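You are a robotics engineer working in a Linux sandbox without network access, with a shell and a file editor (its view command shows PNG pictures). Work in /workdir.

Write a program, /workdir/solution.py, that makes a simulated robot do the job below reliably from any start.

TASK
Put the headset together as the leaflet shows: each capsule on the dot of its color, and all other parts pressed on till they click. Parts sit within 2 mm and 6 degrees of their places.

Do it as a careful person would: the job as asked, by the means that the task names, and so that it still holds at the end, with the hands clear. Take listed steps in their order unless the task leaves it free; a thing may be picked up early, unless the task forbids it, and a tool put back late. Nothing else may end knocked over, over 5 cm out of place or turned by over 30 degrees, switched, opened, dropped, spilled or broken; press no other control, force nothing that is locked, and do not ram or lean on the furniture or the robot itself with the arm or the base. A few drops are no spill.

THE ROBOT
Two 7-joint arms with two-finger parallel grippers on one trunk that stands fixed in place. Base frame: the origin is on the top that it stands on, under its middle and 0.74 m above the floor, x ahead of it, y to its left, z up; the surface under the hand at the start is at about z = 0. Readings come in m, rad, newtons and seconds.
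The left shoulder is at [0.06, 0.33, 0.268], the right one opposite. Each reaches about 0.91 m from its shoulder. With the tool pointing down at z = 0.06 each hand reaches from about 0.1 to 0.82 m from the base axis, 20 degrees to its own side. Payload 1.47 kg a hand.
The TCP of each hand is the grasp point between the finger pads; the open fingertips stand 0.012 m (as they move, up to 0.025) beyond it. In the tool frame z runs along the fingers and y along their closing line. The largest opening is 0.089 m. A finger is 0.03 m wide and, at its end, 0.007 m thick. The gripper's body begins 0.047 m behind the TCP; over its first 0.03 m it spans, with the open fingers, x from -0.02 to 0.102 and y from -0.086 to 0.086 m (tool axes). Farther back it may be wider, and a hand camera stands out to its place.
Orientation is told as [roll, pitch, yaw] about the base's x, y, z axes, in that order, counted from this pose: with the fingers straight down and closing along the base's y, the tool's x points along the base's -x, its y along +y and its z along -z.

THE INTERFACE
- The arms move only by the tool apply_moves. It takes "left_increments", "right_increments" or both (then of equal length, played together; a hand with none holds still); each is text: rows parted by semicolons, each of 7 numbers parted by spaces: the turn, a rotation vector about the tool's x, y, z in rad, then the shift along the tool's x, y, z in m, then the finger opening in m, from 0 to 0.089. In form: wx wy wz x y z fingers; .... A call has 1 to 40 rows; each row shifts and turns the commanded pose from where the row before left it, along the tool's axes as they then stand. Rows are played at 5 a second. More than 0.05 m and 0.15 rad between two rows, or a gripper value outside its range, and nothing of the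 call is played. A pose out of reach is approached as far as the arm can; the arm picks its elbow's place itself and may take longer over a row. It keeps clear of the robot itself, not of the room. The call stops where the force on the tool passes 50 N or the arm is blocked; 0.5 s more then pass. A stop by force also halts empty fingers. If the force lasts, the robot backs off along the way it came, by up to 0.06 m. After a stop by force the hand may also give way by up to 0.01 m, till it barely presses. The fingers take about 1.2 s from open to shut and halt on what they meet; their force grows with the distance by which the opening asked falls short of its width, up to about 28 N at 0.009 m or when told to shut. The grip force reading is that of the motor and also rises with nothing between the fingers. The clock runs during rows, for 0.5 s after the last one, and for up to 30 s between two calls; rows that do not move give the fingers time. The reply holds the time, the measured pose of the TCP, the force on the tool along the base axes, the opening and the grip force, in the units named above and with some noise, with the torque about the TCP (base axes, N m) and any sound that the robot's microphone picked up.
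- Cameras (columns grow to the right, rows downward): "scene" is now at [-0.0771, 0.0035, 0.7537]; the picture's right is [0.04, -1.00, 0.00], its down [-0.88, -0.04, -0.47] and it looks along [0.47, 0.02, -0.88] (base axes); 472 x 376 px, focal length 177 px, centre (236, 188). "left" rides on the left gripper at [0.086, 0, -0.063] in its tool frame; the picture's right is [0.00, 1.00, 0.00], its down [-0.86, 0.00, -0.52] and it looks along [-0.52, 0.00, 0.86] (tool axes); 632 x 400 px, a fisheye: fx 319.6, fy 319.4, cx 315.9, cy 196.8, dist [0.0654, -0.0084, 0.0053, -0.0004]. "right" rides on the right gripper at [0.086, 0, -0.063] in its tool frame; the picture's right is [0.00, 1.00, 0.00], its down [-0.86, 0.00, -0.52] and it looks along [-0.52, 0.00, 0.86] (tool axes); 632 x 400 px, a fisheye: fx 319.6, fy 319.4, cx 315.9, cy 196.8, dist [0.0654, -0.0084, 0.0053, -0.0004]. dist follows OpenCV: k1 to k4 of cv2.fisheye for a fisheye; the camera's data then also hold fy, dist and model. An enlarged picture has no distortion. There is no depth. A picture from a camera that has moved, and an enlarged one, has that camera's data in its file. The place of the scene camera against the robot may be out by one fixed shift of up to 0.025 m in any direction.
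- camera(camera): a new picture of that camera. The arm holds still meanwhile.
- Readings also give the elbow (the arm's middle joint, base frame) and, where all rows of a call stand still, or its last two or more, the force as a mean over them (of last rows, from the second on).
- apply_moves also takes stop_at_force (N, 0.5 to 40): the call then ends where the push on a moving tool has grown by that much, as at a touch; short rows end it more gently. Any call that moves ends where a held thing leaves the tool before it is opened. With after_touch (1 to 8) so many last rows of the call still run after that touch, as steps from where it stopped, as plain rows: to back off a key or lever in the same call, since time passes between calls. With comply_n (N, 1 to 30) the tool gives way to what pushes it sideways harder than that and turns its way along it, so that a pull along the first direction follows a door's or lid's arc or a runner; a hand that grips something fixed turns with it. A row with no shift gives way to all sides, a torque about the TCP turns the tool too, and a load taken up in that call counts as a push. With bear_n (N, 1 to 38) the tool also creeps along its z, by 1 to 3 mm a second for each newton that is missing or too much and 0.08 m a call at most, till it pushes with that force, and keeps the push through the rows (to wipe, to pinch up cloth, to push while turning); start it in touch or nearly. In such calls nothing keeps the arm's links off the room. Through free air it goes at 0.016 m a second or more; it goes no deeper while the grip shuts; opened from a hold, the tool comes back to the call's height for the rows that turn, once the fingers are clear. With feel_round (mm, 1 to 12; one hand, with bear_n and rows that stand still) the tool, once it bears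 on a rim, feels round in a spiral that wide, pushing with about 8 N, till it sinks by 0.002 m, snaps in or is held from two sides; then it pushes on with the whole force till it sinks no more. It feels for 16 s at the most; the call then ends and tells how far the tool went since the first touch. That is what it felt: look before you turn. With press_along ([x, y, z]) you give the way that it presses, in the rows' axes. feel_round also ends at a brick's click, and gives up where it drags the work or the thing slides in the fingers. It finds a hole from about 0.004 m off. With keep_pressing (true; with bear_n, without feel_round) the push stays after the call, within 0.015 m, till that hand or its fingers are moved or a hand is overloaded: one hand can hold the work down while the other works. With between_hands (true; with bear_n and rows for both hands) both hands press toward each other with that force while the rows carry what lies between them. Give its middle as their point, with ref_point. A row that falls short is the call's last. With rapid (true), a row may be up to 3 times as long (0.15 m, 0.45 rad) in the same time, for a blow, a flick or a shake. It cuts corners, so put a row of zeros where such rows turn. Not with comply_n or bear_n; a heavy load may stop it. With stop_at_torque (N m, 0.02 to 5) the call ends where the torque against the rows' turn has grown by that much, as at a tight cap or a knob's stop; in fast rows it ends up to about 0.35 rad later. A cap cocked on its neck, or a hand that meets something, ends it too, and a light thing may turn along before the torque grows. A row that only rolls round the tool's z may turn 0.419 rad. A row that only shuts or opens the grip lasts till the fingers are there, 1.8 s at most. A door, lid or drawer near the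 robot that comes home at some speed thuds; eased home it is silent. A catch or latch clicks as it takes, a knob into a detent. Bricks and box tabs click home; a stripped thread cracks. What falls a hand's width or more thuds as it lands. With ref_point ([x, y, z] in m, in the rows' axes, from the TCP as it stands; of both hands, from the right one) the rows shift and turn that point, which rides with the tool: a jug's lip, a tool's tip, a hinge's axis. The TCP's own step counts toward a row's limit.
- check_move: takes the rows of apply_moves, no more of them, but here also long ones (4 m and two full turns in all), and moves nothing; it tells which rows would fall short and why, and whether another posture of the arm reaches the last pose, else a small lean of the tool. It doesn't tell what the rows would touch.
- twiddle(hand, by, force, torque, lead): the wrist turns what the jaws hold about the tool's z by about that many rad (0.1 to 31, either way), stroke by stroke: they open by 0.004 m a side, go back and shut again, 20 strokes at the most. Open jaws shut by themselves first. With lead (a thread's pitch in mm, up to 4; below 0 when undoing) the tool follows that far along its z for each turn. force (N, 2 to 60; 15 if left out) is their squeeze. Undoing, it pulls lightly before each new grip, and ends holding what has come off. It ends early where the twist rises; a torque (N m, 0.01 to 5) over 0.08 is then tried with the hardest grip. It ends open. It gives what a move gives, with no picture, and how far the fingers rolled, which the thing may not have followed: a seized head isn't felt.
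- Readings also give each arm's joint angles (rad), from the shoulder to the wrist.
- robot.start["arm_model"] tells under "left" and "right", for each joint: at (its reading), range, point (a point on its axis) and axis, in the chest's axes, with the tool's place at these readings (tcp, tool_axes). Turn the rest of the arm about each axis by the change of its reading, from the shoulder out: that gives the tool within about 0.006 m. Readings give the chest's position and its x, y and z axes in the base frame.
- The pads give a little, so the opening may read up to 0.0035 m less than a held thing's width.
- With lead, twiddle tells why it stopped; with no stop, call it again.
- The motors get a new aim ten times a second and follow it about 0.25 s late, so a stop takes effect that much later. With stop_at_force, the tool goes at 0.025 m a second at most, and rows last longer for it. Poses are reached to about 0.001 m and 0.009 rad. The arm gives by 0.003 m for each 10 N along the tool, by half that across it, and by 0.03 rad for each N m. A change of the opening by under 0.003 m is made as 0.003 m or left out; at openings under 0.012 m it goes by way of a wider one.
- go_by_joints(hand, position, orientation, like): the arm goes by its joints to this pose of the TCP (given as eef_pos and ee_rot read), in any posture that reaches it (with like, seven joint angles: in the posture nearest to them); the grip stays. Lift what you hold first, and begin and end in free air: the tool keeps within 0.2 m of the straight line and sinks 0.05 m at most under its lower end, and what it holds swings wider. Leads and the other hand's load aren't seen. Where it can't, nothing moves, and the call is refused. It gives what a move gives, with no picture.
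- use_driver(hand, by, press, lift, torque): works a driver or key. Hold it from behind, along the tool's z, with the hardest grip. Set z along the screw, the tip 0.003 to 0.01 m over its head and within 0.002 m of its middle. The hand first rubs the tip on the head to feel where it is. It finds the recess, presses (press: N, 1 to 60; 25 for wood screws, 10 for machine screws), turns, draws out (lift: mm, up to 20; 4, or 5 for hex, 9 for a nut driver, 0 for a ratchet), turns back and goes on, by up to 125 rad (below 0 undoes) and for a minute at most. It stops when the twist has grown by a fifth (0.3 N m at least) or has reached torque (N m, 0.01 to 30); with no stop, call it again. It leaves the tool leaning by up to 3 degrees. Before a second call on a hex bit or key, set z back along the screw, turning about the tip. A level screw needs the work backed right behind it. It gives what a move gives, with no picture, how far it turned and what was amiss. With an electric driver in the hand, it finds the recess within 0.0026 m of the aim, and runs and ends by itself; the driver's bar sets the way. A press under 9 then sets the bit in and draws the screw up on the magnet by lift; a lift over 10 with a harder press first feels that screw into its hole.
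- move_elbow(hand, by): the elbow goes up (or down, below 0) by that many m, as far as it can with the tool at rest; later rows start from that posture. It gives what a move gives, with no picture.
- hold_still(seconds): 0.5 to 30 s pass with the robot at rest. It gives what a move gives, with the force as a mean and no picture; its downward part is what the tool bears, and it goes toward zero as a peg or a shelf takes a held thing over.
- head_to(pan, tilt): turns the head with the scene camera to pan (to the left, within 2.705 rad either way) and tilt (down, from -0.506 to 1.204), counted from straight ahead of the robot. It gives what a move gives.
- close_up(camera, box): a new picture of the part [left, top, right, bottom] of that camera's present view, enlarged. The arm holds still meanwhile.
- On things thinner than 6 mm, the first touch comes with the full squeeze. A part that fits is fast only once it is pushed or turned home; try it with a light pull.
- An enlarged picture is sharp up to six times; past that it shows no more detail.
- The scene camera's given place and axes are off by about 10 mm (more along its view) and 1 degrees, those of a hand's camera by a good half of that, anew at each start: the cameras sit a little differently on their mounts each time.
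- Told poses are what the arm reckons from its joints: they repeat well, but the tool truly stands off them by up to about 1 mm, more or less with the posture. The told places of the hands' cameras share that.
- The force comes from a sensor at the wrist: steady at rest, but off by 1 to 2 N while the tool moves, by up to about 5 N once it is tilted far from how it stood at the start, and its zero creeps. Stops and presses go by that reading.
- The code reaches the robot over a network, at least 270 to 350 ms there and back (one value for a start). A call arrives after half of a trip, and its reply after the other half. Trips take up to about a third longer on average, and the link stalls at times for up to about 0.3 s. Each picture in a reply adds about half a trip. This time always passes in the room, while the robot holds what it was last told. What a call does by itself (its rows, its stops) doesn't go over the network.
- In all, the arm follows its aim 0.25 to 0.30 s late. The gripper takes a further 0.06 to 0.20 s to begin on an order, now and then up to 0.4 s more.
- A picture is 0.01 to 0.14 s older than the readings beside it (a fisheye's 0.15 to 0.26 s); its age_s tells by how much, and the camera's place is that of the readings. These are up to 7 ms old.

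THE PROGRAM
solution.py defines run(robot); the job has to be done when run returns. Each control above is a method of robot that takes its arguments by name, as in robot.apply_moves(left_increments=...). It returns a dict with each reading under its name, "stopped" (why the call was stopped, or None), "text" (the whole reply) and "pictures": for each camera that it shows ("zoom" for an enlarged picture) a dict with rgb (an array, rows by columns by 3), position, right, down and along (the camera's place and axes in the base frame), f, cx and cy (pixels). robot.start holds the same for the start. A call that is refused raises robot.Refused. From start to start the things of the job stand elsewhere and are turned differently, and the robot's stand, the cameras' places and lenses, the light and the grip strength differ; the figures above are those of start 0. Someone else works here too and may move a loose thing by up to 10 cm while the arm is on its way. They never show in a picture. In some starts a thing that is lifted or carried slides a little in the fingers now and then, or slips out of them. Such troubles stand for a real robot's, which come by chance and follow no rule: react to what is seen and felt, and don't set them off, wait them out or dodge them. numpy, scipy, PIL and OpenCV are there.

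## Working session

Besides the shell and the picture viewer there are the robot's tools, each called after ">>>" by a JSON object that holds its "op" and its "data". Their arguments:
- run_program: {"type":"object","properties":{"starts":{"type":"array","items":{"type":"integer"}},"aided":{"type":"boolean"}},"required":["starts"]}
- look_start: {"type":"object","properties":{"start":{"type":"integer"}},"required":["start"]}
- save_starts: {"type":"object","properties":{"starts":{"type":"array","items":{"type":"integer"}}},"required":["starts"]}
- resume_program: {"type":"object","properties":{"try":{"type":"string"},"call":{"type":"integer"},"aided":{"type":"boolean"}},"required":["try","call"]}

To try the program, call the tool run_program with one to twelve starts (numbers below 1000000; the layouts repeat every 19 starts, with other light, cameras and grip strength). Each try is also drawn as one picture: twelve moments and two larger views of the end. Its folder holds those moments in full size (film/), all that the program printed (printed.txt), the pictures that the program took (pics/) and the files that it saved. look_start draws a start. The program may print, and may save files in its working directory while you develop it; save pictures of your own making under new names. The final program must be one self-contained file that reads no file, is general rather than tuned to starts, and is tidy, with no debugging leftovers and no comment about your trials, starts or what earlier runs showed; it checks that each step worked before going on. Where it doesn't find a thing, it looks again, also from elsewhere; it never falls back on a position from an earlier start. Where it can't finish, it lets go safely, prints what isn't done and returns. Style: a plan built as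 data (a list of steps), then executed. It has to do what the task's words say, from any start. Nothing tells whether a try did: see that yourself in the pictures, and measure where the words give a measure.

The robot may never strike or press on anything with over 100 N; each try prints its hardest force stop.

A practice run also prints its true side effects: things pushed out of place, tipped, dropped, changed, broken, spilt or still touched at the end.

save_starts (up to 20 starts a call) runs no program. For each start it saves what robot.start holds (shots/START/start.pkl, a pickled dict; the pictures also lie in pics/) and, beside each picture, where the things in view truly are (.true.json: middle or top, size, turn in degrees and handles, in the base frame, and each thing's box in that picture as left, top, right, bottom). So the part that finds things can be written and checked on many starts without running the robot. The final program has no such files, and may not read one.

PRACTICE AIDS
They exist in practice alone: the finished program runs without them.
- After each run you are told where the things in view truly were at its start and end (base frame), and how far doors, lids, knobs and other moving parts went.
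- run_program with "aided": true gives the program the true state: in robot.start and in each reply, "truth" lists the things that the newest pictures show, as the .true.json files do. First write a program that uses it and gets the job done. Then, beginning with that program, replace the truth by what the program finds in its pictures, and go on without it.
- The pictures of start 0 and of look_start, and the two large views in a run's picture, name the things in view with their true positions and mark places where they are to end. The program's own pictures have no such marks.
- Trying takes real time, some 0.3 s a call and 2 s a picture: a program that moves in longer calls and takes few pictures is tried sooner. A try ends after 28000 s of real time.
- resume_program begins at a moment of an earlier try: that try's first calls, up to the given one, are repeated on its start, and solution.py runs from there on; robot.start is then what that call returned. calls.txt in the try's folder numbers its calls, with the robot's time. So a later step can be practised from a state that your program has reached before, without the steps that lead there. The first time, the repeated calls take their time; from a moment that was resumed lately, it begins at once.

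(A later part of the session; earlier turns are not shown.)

>>> {"op": "run_program", "data": {"starts": [20,41,61,81,101,121,141,161,181,201,221,241]}}

```text
start 20: the program ran to its end; ended at 579 s after 280 calls; force stops 1, the hardest at 60 N; side effects: none; picture: runs/030_start20/film.png
truly, at the start (base frame, m): headset frame middle [0.277, 0.321, 0.009], turned -36.0 degrees; blue speaker capsule middle [0.139, 0.021, 0.009], turned -130.0 degrees; red speaker capsule middle [0.542, 0.321, 0.009], turned 3.0 degrees; speaker grille middle [0.486, 0.367, 0.008], turned 60.0 degrees; ear cushion middle [0.345, 0.619, 0.008], turned 86.0 degrees; speaker grille middle [0.403, 0.089, 0.008], turned 59.0 degrees; ear cushion middle [0.267, -0.056, 0.008], turned -79.0 degrees; microphone boom middle [0.584, 0.413, 0.012], turned -40.0 degrees; foam windscreen middle [0.038, 0.229, 0.012], turned -171.0 degrees; headset leaflet middle [0.511, -0.046, 0.133], turned -139.0 degrees
truly, at the end (base frame, m): headset frame middle [0.334, 0.262, 0.009], turned -3.0 degrees; blue speaker capsule middle [0.289, 0.2, 0.014], turned -72.0 degrees; red speaker capsule middle [0.388, 0.194, 0.014], turned -59.0 degrees; speaker grille middle [0.389, 0.194, 0.018], turned -3.0 degrees; ear cushion middle [0.389, 0.194, 0.027], turned 37.0 degrees; speaker grille middle [0.289, 0.2, 0.018], turned 71.0 degrees; ear cushion middle [0.289, 0.2, 0.027], turned -83.0 degrees; microphone boom middle [0.277, 0.136, 0.015], turned -4.0 degrees; foam windscreen middle [0.301, 0.098, 0.025], turned -157.0 degrees; headset leaflet middle [0.511, -0.046, 0.133], turned -139.0 degrees
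[c17] shift frame from [247.  266.4  -0. ] y-0.63
[c134] setback at grille onto the red dot: the grille does not show clearly on the red dot
[c235] shift foam from [ 40.9 228.8  -0. ] y0.00
[c238] setback at foam onto the pin: the right hand fell short (stopped in row 2 (right hand): the force on the tool passed its limit at 60 N (the readings are from after the stop); the commanded pose is now the measured one)
[c238] shift foam from [ 40.9 228.8  -0. ] y0.00
[c280] end: 578 s, 45 pictures, real 911 s, cpu 87

start 41: the program ran to its end; ended at 491 s after 242 calls; force stops 0; side effects: none; picture: runs/030_start41/film.png
truly, at the start (base frame, m): headset frame middle [0.394, -0.029, 0.009], turned 177.0 degrees; blue speaker capsule middle [0.243, -0.061, 0.009], turned -1.0 degrees; red speaker capsule middle [0.219, 0.272, 0.009], turned 56.0 degrees; speaker grille middle [0.418, 0.154, 0.008], turned 132.0 degrees; ear cushion middle [0.126, -0.008, 0.008], turned 176.0 degrees; speaker grille middle [0.258, -0.118, 0.008], turned -92.0 degrees; ear cushion middle [0.389, -0.417, 0.008], turned 177.0 degrees; microphone boom middle [0.351, 0.258, 0.012], turned -7.0 degrees; foam windscreen middle [0.306, -0.26, 0.012], turned -50.0 degrees; headset leaflet middle [0.651, 0.045, 0.133], turned -94.0 degrees
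truly, at the end (base frame, m): headset frame middle [0.406, -0.035, 0.009], turned 176.0 degrees; blue speaker capsule middle [0.451, 0.026, 0.014], turned -6.0 degrees; red speaker capsule middle [0.352, 0.033, 0.014], turned 21.0 degrees; speaker grille middle [0.451, 0.026, 0.018], turned 113.0 degrees; ear cushion middle [0.451, 0.026, 0.027], turned -172.0 degrees; speaker grille middle [0.352, 0.033, 0.018], turned -67.0 degrees; ear cushion middle [0.352, 0.033, 0.027], turned -110.0 degrees; microphone boom middle [0.464, 0.09, 0.015], turned 176.0 degrees; foam windscreen middle [0.44, 0.128, 0.025], turned -16.0 degrees; headset leaflet middle [0.651, 0.045, 0.133], turned -94.0 degrees
[c42] shift red capsule from [217.8 271.7   0. ] y-0.00
[c242] end: 491 s, 42 pictures, real 806 s, cpu 77

start 61: the program ran to its end; ended at 548 s after 276 calls; force stops 0; side effects: none; picture: runs/030_start61/film.png
truly, at the start (base frame, m): headset frame middle [0.312, -0.055, 0.009], turned -111.0 degrees; blue speaker capsule middle [0.15, -0.015, 0.009], turned 159.0 degrees; red speaker capsule middle [0.162, 0.098, 0.009], turned -12.0 degrees; speaker grille middle [0.172, 0.246, 0.008], turned -122.0 degrees; ear cushion middle [0.28, 0.222, 0.008], turned 121.0 degrees; speaker grille middle [0.272, -0.292, 0.008], turned 119.0 degrees; ear cushion middle [0.111, -0.231, 0.008], turned -60.0 degrees; microphone boom middle [0.189, 0.399, 0.012], turned 94.0 degrees; headset leaflet middle [0.552, 0.015, 0.133], turned -89.0 degrees
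truly, at the end (base frame, m): headset frame middle [0.319, -0.054, 0.009], turned -112.0 degrees; blue speaker capsule middle [0.275, 0.009, 0.014], turned 168.0 degrees; red speaker capsule middle [0.237, -0.084, 0.014], turned -23.0 degrees; speaker grille middle [0.275, 0.008, 0.018], turned -157.0 degrees; ear cushion middle [0.275, 0.008, 0.027], turned 83.0 degrees; speaker grille middle [0.237, -0.084, 0.018], turned 112.0 degrees; ear cushion middle [0.237, -0.084, 0.027], turned -51.0 degrees; microphone boom middle [0.218, 0.04, 0.015], turned -113.0 degrees; foam windscreen middle [0.174, 0.03, 0.025], turned 178.0 degrees; headset leaflet middle [0.552, 0.015, 0.133], turned -89.0 degrees
[c68] shift grille from [174.5 244.   -0. ] y-0.00
[c160] shift cushion from [ 111.3 -231.6   -0. ] y-0.00
[c200] setback at cushion onto the red dot: the cushion does not show clearly on the red dot
[c207] shift boom from [157.8 367.6  -0. ] y1.64
[c276] end: 548 s, 49 pictures, real 887 s, cpu 83

start 81: the program ran to its end; ended at 792 s after 388 calls; force stops 0; side effects: none; picture: runs/030_start81/film.png
truly, at the start (base frame, m): headset frame middle [0.377, -0.092, 0.009], turned -164.0 degrees; blue speaker capsule middle [0.273, 0.065, 0.009], turned 5.0 degrees; red speaker capsule middle [0.295, 0.163, 0.009], turned -159.0 degrees; speaker grille middle [0.375, 0.145, 0.008], turned 18.0 degrees; ear cushion middle [0.201, -0.154, 0.008], turned -104.0 degrees; speaker grille middle [0.28, -0.256, 0.008], turned -97.0 degrees; ear cushion middle [0.337, -0.341, 0.008], turned -171.0 degrees; microphone boom middle [0.171, 0.188, 0.012], turned 136.0 degrees; foam windscreen middle [0.244, -0.407, 0.012], turned -49.0 degrees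; headset leaflet middle [0.644, -0.024, 0.133], turned -94.0 degrees
truly, at the end (base frame, m): headset frame middle [0.383, -0.089, 0.009], turned -165.0 degrees; blue speaker capsule middle [0.405, -0.016, 0.014], turned 6.0 degrees; red speaker capsule middle [0.31, -0.042, 0.014], turned 173.0 degrees; speaker grille middle [0.406, -0.016, 0.018], turned 3.0 degrees; ear cushion middle [0.406, -0.016, 0.027], turned -119.0 degrees; speaker grille middle [0.309, -0.042, 0.018], turned -36.0 degrees; ear cushion middle [0.332, -0.178, 0.022], turned -152.0 degrees; microphone boom middle [0.171, 0.188, 0.012], turned 136.0 degrees; foam windscreen middle [0.244, -0.407, 0.012], turned -49.0 degrees; headset leaflet middle [0.644, -0.024, 0.133], turned -94.0 degrees
[c156] setback at cushion onto the red dot: the cushion is not where it was
[c171] setback at cushion onto the red dot: the cushion has left the fingers
[c226] setback at cushion onto the red dot: not found: cushion
[c278] setback at cushion onto the red dot: not found: cushion
[c332] setback at cushion onto the red dot: not found: cushion, foam
[c386] setback at cushion onto the red dot: not found: cushion, foam
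[c386] not done: cushion onto the red dot; boom onto the peg; foam onto the pin; withdraw
[c388] end: 792 s, 95 pictures, real 1164 s, cpu 177

start 101: the program ran to its end; ended at 479 s after 242 calls; force stops 0; side effects: none; picture: runs/030_start101/film.png
truly, at the start (base frame, m): headset frame middle [0.42, 0.169, 0.009], turned -97.0 degrees; blue speaker capsule middle [0.253, -0.053, 0.009], turned -53.0 degrees; red speaker capsule middle [0.237, 0.002, 0.009], turned 96.0 degrees; speaker grille middle [0.519, 0.416, 0.008], turned -55.0 degrees; ear cushion middle [0.461, 0.316, 0.008], turned 158.0 degrees; speaker grille middle [0.398, -0.069, 0.008], turned -54.0 degrees; ear cushion middle [0.43, -0.296, 0.008], turned 151.0 degrees; microphone boom middle [0.211, 0.239, 0.012], turned 37.0 degrees; foam windscreen middle [0.206, -0.12, 0.012], turned 127.0 degrees; headset leaflet middle [0.653, 0.059, 0.133], turned -88.0 degrees
truly, at the end (base frame, m): headset frame middle [0.43, 0.168, 0.009], turned -97.0 degrees; blue speaker capsule middle [0.371, 0.217, 0.014], turned 30.0 degrees; red speaker capsule middle [0.359, 0.118, 0.014], turned 94.0 degrees; speaker grille middle [0.372, 0.217, 0.018], turned -92.0 degrees; ear cushion middle [0.372, 0.217, 0.027], turned 137.0 degrees; speaker grille middle [0.359, 0.118, 0.018], turned -46.0 degrees; ear cushion middle [0.359, 0.118, 0.027], turned -156.0 degrees; microphone boom middle [0.309, 0.233, 0.015], turned -97.0 degrees; foam windscreen middle [0.269, 0.212, 0.025], turned 171.0 degrees; headset leaflet middle [0.653, 0.059, 0.133], turned -88.0 degrees
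[c45] setback at red capsule onto the red dot: the red capsule is not where it was
[c172] shift boom from [167.5 250.9   0. ] y0.64
[c242] end: 479 s, 45 pictures, real 782 s, cpu 70

start 121: the program ran to its end; ended at 564 s after 281 calls; force stops 0; side effects: none; picture: runs/030_start121/film.png
truly, at the start (base frame, m): headset frame middle [0.372, -0.001, 0.009], turned -166.0 degrees; blue speaker capsule middle [0.182, 0.049, 0.009], turned -129.0 degrees; red speaker capsule middle [0.366, 0.23, 0.009], turned 49.0 degrees; speaker grille middle [0.209, -0.02, 0.008], turned -176.0 degrees; ear cushion middle [0.146, 0.13, 0.008], turned 35.0 degrees; speaker grille middle [0.427, -0.317, 0.008], turned -2.0 degrees; ear cushion middle [0.317, -0.223, 0.008], turned -80.0 degrees; microphone boom middle [0.267, 0.337, 0.012], turned -36.0 degrees; foam windscreen middle [0.388, -0.17, 0.012], turned 106.0 degrees; headset leaflet middle [0.664, -0.013, 0.133], turned -90.0 degrees
truly, at the end (base frame, m): headset frame middle [0.383, -0.003, 0.009], turned -167.0 degrees; blue speaker capsule middle [0.409, 0.069, 0.014], turned -116.0 degrees; red speaker capsule middle [0.312, 0.047, 0.014], turned 16.0 degrees; speaker grille middle [0.409, 0.068, 0.018], turned -149.0 degrees; ear cushion middle [0.409, 0.068, 0.027], turned 63.0 degrees; speaker grille middle [0.312, 0.047, 0.018], turned 34.0 degrees; ear cushion middle [0.312, 0.047, 0.027], turned -39.0 degrees; microphone boom middle [0.403, 0.133, 0.015], turned -167.0 degrees; foam windscreen middle [0.37, 0.163, 0.025], turned 132.0 degrees; headset leaflet middle [0.664, -0.013, 0.133], turned -90.0 degrees
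[c193] setback at boom onto the peg: the grip on the boom is not right
[c204] setback at boom onto the peg: the grip on the boom is not right
[c220] setback at boom onto the peg: the boom has slid in the fingers
[c281] end: 564 s, 51 pictures, real 890 s, cpu 85

start 141: the program ran to its end; ended at 521 s after 264 calls; force stops 0; side effects: none; picture: runs/030_start141/film.png
truly, at the start (base frame, m): headset frame middle [0.265, 0.044, 0.009], turned -75.0 degrees; blue speaker capsule middle [0.195, -0.246, 0.009], turned 93.0 degrees; red speaker capsule middle [0.312, 0.307, 0.009], turned 100.0 degrees; speaker grille middle [0.236, 0.211, 0.008], turned 5.0 degrees; ear cushion middle [0.028, 0.213, 0.008], turned 150.0 degrees; speaker grille middle [0.177, -0.11, 0.008], turned 155.0 degrees; ear cushion middle [0.313, -0.249, 0.008], turned -12.0 degrees; microphone boom middle [0.357, 0.403, 0.012], turned 35.0 degrees; foam windscreen middle [0.363, -0.328, 0.012], turned -39.0 degrees; headset leaflet middle [0.541, 0.016, 0.133], turned -94.0 degrees
truly, at the end (base frame, m): headset frame middle [0.273, 0.04, 0.009], turned -75.0 degrees; blue speaker capsule middle [0.201, 0.063, 0.014], turned 94.0 degrees; red speaker capsule middle [0.227, -0.033, 0.014], turned 87.0 degrees; speaker grille middle [0.201, 0.064, 0.018], turned -10.0 degrees; ear cushion middle [0.201, 0.064, 0.027], turned -120.0 degrees; speaker grille middle [0.226, -0.033, 0.018], turned -176.0 degrees; ear cushion middle [0.226, -0.033, 0.027], turned 33.0 degrees; microphone boom middle [0.137, 0.055, 0.015], turned -75.0 degrees; foam windscreen middle [0.108, 0.02, 0.025], turned -7.0 degrees
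[c14] shift blue capsule from [ 192.8 -245.7   -0. ] y0.00
[c123] shift cushion from [ 24.8 213.7   0. ] y0.00
[c264] end: 520 s, 45 pictures, real 872 s, cpu 74

start 161: the program ran to its end; ended at 525 s after 264 calls; force stops 0; side effects: none; picture: runs/030_start161/film.png
truly, at the start (base frame, m): headset frame middle [0.305, 0.015, 0.009], turned -89.0 degrees; blue speaker capsule middle [0.342, -0.286, 0.009], turned -2.0 degrees; red speaker capsule middle [0.13, -0.159, 0.009], turned 15.0 degrees; speaker grille middle [0.473, 0.17, 0.008], turned 126.0 degrees; ear cushion middle [0.013, 0.121, 0.008], turned 106.0 degrees; speaker grille middle [0.26, -0.145, 0.008], turned -163.0 degrees; ear cushion middle [0.172, -0.319, 0.008], turned -83.0 degrees; microphone boom middle [0.111, 0.089, 0.012], turned -94.0 degrees; foam windscreen middle [0.11, -0.073, 0.012], turned 109.0 degrees; headset leaflet middle [0.536, -0.111, 0.133], turned -87.0 degrees
truly, at the end (base frame, m): headset frame middle [0.316, 0.015, 0.009], turned -92.0 degrees; blue speaker capsule middle [0.253, 0.058, 0.014], turned 16.0 degrees; speaker grille middle [0.25, -0.042, 0.018], turned 49.0 degrees; ear cushion middle [0.253, 0.058, 0.027], turned -89.0 degrees; speaker grille middle [0.253, 0.058, 0.018], turned 150.0 degrees; ear cushion middle [0.25, -0.042, 0.027], turned -39.0 degrees; microphone boom middle [0.189, 0.068, 0.015], turned -91.0 degrees; foam windscreen middle [0.152, 0.043, 0.025], turned 137.0 degrees; headset leaflet middle [0.536, -0.111, 0.133], turned -87.0 degrees
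[c62] setback at red capsule onto the red dot: no hand gets there
[c163] shift cushion from [ 172.2 -317.8   -0. ] y-0.00
[c264] end: 525 s, 45 pictures, real 867 s, cpu 89

start 181: the program ran to its end; ended at 958 s after 475 calls; force stops 2, the hardest at 62 N; side effects: none; picture: runs/030_start181/film.png
truly, at the start (base frame, m): headset frame middle [0.236, -0.052, 0.009], turned -166.0 degrees; blue speaker capsule middle [-0.009, -0.25, 0.009], turned -30.0 degrees; red speaker capsule middle [0.31, 0.122, 0.009], turned 125.0 degrees; speaker grille middle [0.212, 0.155, 0.008], turned 62.0 degrees; ear cushion middle [0.353, 0.285, 0.008], turned -152.0 degrees; speaker grille middle [0.41, -0.417, 0.008], turned -101.0 degrees; ear cushion middle [0.343, -0.247, 0.008], turned 43.0 degrees; microphone boom middle [0.03, 0.186, 0.012], turned 63.0 degrees; foam windscreen middle [0.145, -0.229, 0.012], turned 173.0 degrees; headset leaflet middle [0.543, -0.036, 0.133], turned -87.0 degrees
truly, at the end (base frame, m): headset frame middle [0.242, -0.008, 0.009], turned -165.0 degrees; red speaker capsule middle [0.169, 0.039, 0.014], turned 142.0 degrees; speaker grille middle [0.265, 0.065, 0.018], turned 47.0 degrees; ear cushion middle [0.265, 0.065, 0.027], turned 166.0 degrees; speaker grille middle [0.169, 0.039, 0.018], turned -12.0 degrees; ear cushion middle [0.169, 0.039, 0.027], turned 58.0 degrees; microphone boom middle [0.256, 0.128, 0.015], turned -164.0 degrees; foam windscreen middle [0.145, -0.229, 0.012], turned 173.0 degrees; headset leaflet middle [0.543, -0.036, 0.133], turned -87.0 degrees
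[c54] shift blue capsule from [  -5.6 -250.4   -0. ] y0.00
[c58] setback at blue capsule onto the blue dot: the blue capsule is not where it was
[c61] shift blue capsule from [  34.4 -218.7   -0. ] y0.00
[c228] shift boom from [-12.3 178.2  -0. ] y1.11
[c258] setback at boom onto the peg: the right hand fell short (stopped in row 3 (right hand): the force on the tool passed its limit at 60 N (the readings are from after the stop); the commanded pose is now the measured one)
[c279] setback at boom onto the peg: the right hand fell short (stopped in row 4 (right hand): the force on the tool passed its limit at 62 N (the readings are from after the stop); the commanded pose is now the measured one)
[c298] setback at boom onto the peg: the frame is not where it was
[c333] shift foam from [ 144.6 -230.3   -0. ] y0.00
[c354] setback at foam onto the pin: the foam is not where it was
[c357] shift foam from [ 143.8 -230.5   -0. ] y-0.00
[c376] setback at foam onto the pin: the foam is not where it was
[c379] shift foam from [ 144.  -229.8   -0. ] y-0.00
[c398] setback at foam onto the pin: the foam is not where it was
[c401] shift foam from [ 143.4 -229.2   -0. ] y-0.00
[c420] setback at foam onto the pin: the foam is not where it was
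[c423] shift foam from [ 143.5 -228.4   -0. ] y0.00
[c444] setback at foam onto the pin: the foam is not where it was
[c450] shift foam from [ 146.  -225.8   -0. ] y0.00
[c473] setback at foam onto the pin: the foam is not where it was
[c473] not done: foam onto the pin; withdraw
[c475] end: 958 s, 83 pictures, real 1409 s, cpu 178

start 201: the program ran to its end; ended at 513 s after 265 calls; force stops 0; side effects: none; picture: runs/030_start201/film.png
truly, at the start (base frame, m): headset frame middle [0.395, 0.13, 0.009], turned 10.0 degrees; blue speaker capsule middle [0.213, -0.015, 0.009], turned -90.0 degrees; red speaker capsule middle [0.22, 0.141, 0.009], turned 34.0 degrees; speaker grille middle [0.231, 0.08, 0.008], turned 84.0 degrees; ear cushion middle [0.481, 0.365, 0.008], turned -76.0 degrees; speaker grille middle [0.324, -0.099, 0.008], turned -15.0 degrees; ear cushion middle [0.437, -0.152, 0.008], turned 164.0 degrees; microphone boom middle [0.196, 0.303, 0.012], turned -23.0 degrees; foam windscreen middle [0.462, -0.035, 0.012], turned 21.0 degrees; headset leaflet middle [0.639, 0.153, 0.133], turned -92.0 degrees
truly, at the end (base frame, m): headset frame middle [0.405, 0.138, 0.009], turned 12.0 degrees; blue speaker capsule middle [0.377, 0.067, 0.014], turned -108.0 degrees; red speaker capsule middle [0.475, 0.087, 0.014], turned 9.0 degrees; speaker grille middle [0.377, 0.067, 0.018], turned 66.0 degrees; ear cushion middle [0.475, 0.087, 0.027], turned 116.0 degrees; speaker grille middle [0.475, 0.087, 0.018], turned -4.0 degrees; ear cushion middle [0.377, 0.067, 0.027], turned -170.0 degrees; microphone boom middle [0.383, 0.002, 0.015], turned 11.0 degrees; foam windscreen middle [0.415, -0.029, 0.025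], turned 27.0 degrees; headset leaflet middle [0.639, 0.153, 0.133], turned -92.0 degrees
[c166] shift boom from [187.3 345.9   0. ] y-0.41
[c224] setback at foam onto the pin: the foam has slid in the fingers
[c233] setback at foam onto the pin: the foam is not where it was
[c265] end: 513 s, 47 pictures, real 796 s, cpu 73

start 221: the program ran to its end; ended at 209 s after 121 calls; force stops 0; side effects: none; picture: runs/030_start221/film.png
truly, at the start (base frame, m): headset frame middle [0.444, 0.52, 0.009], turned -20.0 degrees; blue speaker capsule middle [0.225, 0.145, 0.009], turned 177.0 degrees; red speaker capsule middle [0.267, 0.334, 0.009], turned -56.0 degrees; speaker grille middle [0.245, 0.264, 0.008], turned 93.0 degrees; ear cushion middle [0.638, 0.272, 0.008], turned -30.0 degrees; speaker grille middle [0.483, 0.224, 0.008], turned -23.0 degrees; ear cushion middle [0.321, 0.225, 0.008], turned 126.0 degrees; microphone boom middle [0.559, 0.339, 0.012], turned 50.0 degrees; foam windscreen middle [0.134, 0.014, 0.012], turned 127.0 degrees; headset leaflet middle [0.5, -0.071, 0.133], turned -125.0 degrees
truly, at the end (base frame, m): headset frame middle [0.445, 0.52, 0.009], turned -20.0 degrees; blue speaker capsule middle [0.384, 0.475, 0.014], turned -114.0 degrees; red speaker capsule middle [0.478, 0.44, 0.014], turned -46.0 degrees; speaker grille middle [0.245, 0.264, 0.008], turned 93.0 degrees; ear cushion middle [0.638, 0.272, 0.008], turned -30.0 degrees; speaker grille middle [0.483, 0.224, 0.008], turned -23.0 degrees; ear cushion middle [0.321, 0.225, 0.008], turned 126.0 degrees; microphone boom middle [0.559, 0.339, 0.012], turned 50.0 degrees; foam windscreen middle [0.134, 0.014, 0.012], turned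 127.0 degrees; headset leaflet middle [0.5, -0.071, 0.133], turned -125.0 degrees
[c67] setback at grille onto the blue dot: the left hand fell short (None)
[c79] setback at grille onto the blue dot: no hand gets there
[c85] setback at grille onto the blue dot: the left hand fell short (None)
[c97] setback at grille onto the blue dot: no hand gets there
[c107] setback at grille onto the blue dot: the left hand fell short (None)
[c119] setback at grille onto the blue dot: no hand gets there
[c119] not done: grille onto the blue dot; grille onto the red dot; cushion onto the blue dot; cushion onto the red dot; boom onto the peg; foam onto the pin; withdraw
[c121] end: 209 s, 17 pictures, real 413 s, cpu 63

start 241: the program ran to its end; ended at 487 s after 253 calls; force stops 0; side effects: none; picture: runs/030_start241/film.png
truly, at the start (base frame, m): headset frame middle [0.381, -0.042, 0.009], turned -97.0 degrees; blue speaker capsule middle [0.441, -0.341, 0.009], turned 85.0 degrees; red speaker capsule middle [0.208, 0.022, 0.009], turned -32.0 degrees; speaker grille middle [0.38, -0.191, 0.008], turned -116.0 degrees; ear cushion middle [0.408, 0.205, 0.008], turned 57.0 degrees; speaker grille middle [0.323, -0.354, 0.008], turned 126.0 degrees; ear cushion middle [0.183, -0.055, 0.008], turned -95.0 degrees; microphone boom middle [0.146, 0.194, 0.012], turned 76.0 degrees; foam windscreen middle [0.471, -0.218, 0.012], turned -136.0 degrees; headset leaflet middle [0.64, -0.185, 0.133], turned -89.0 degrees
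truly, at the end (base frame, m): headset frame middle [0.387, -0.043, 0.009], turned -97.0 degrees; blue speaker capsule middle [0.329, 0.006, 0.014], turned 108.0 degrees; red speaker capsule middle [0.317, -0.093, 0.014], turned -12.0 degrees; speaker grille middle [0.328, 0.006, 0.018], turned -78.0 degrees; ear cushion middle [0.316, -0.093, 0.027], turned 22.0 degrees; speaker grille middle [0.316, -0.093, 0.018], turned 180.0 degrees; ear cushion middle [0.328, 0.006, 0.027], turned -101.0 degrees; microphone boom middle [0.265, 0.021, 0.015], turned -97.0 degrees; foam windscreen middle [0.226, 0.0, 0.025], turned 111.0 degrees
[c51] setback at red capsule onto the red dot: the grip on the red capsule is not right
[c56] setback at red capsule onto the red dot: the red capsule is not where it was
[c183] shift boom from [104.7 174.9  -0. ] y1.32
[c253] end: 487 s, 45 pictures, real 775 s, cpu 68
```

```bash
cd /workdir; ls; ls runs | tail -30; wc -l src/*
```

```text
build.sh
dev
mont.py
pics
runs
shots
solution.py
src
start0
tab.py
xlib.py
018_start0
019_start0
020_start0
020_start115
020_start116
020_start117
021_start0
022_start0
023_start0
024_start0
025_start10
025_start116
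025_start18
025_start2
026_start10
027_start2
028_start2
029_start2
030_start101
030_start121
030_start141
030_start161
030_start181
030_start20
030_start201
030_start221
030_start241
030_start41
030_start61
030_start81
  240 src/s1_geom.py
  224 src/s2_fit.py
  178 src/s3_parts.py
  253 src/s4_hand.py
   87 src/s5_room.py
  154 src/s6_bench.py
   83 src/s7_survey.py
  282 src/s8_work.py
   44 src/s9_plan.py
 1545 total
```

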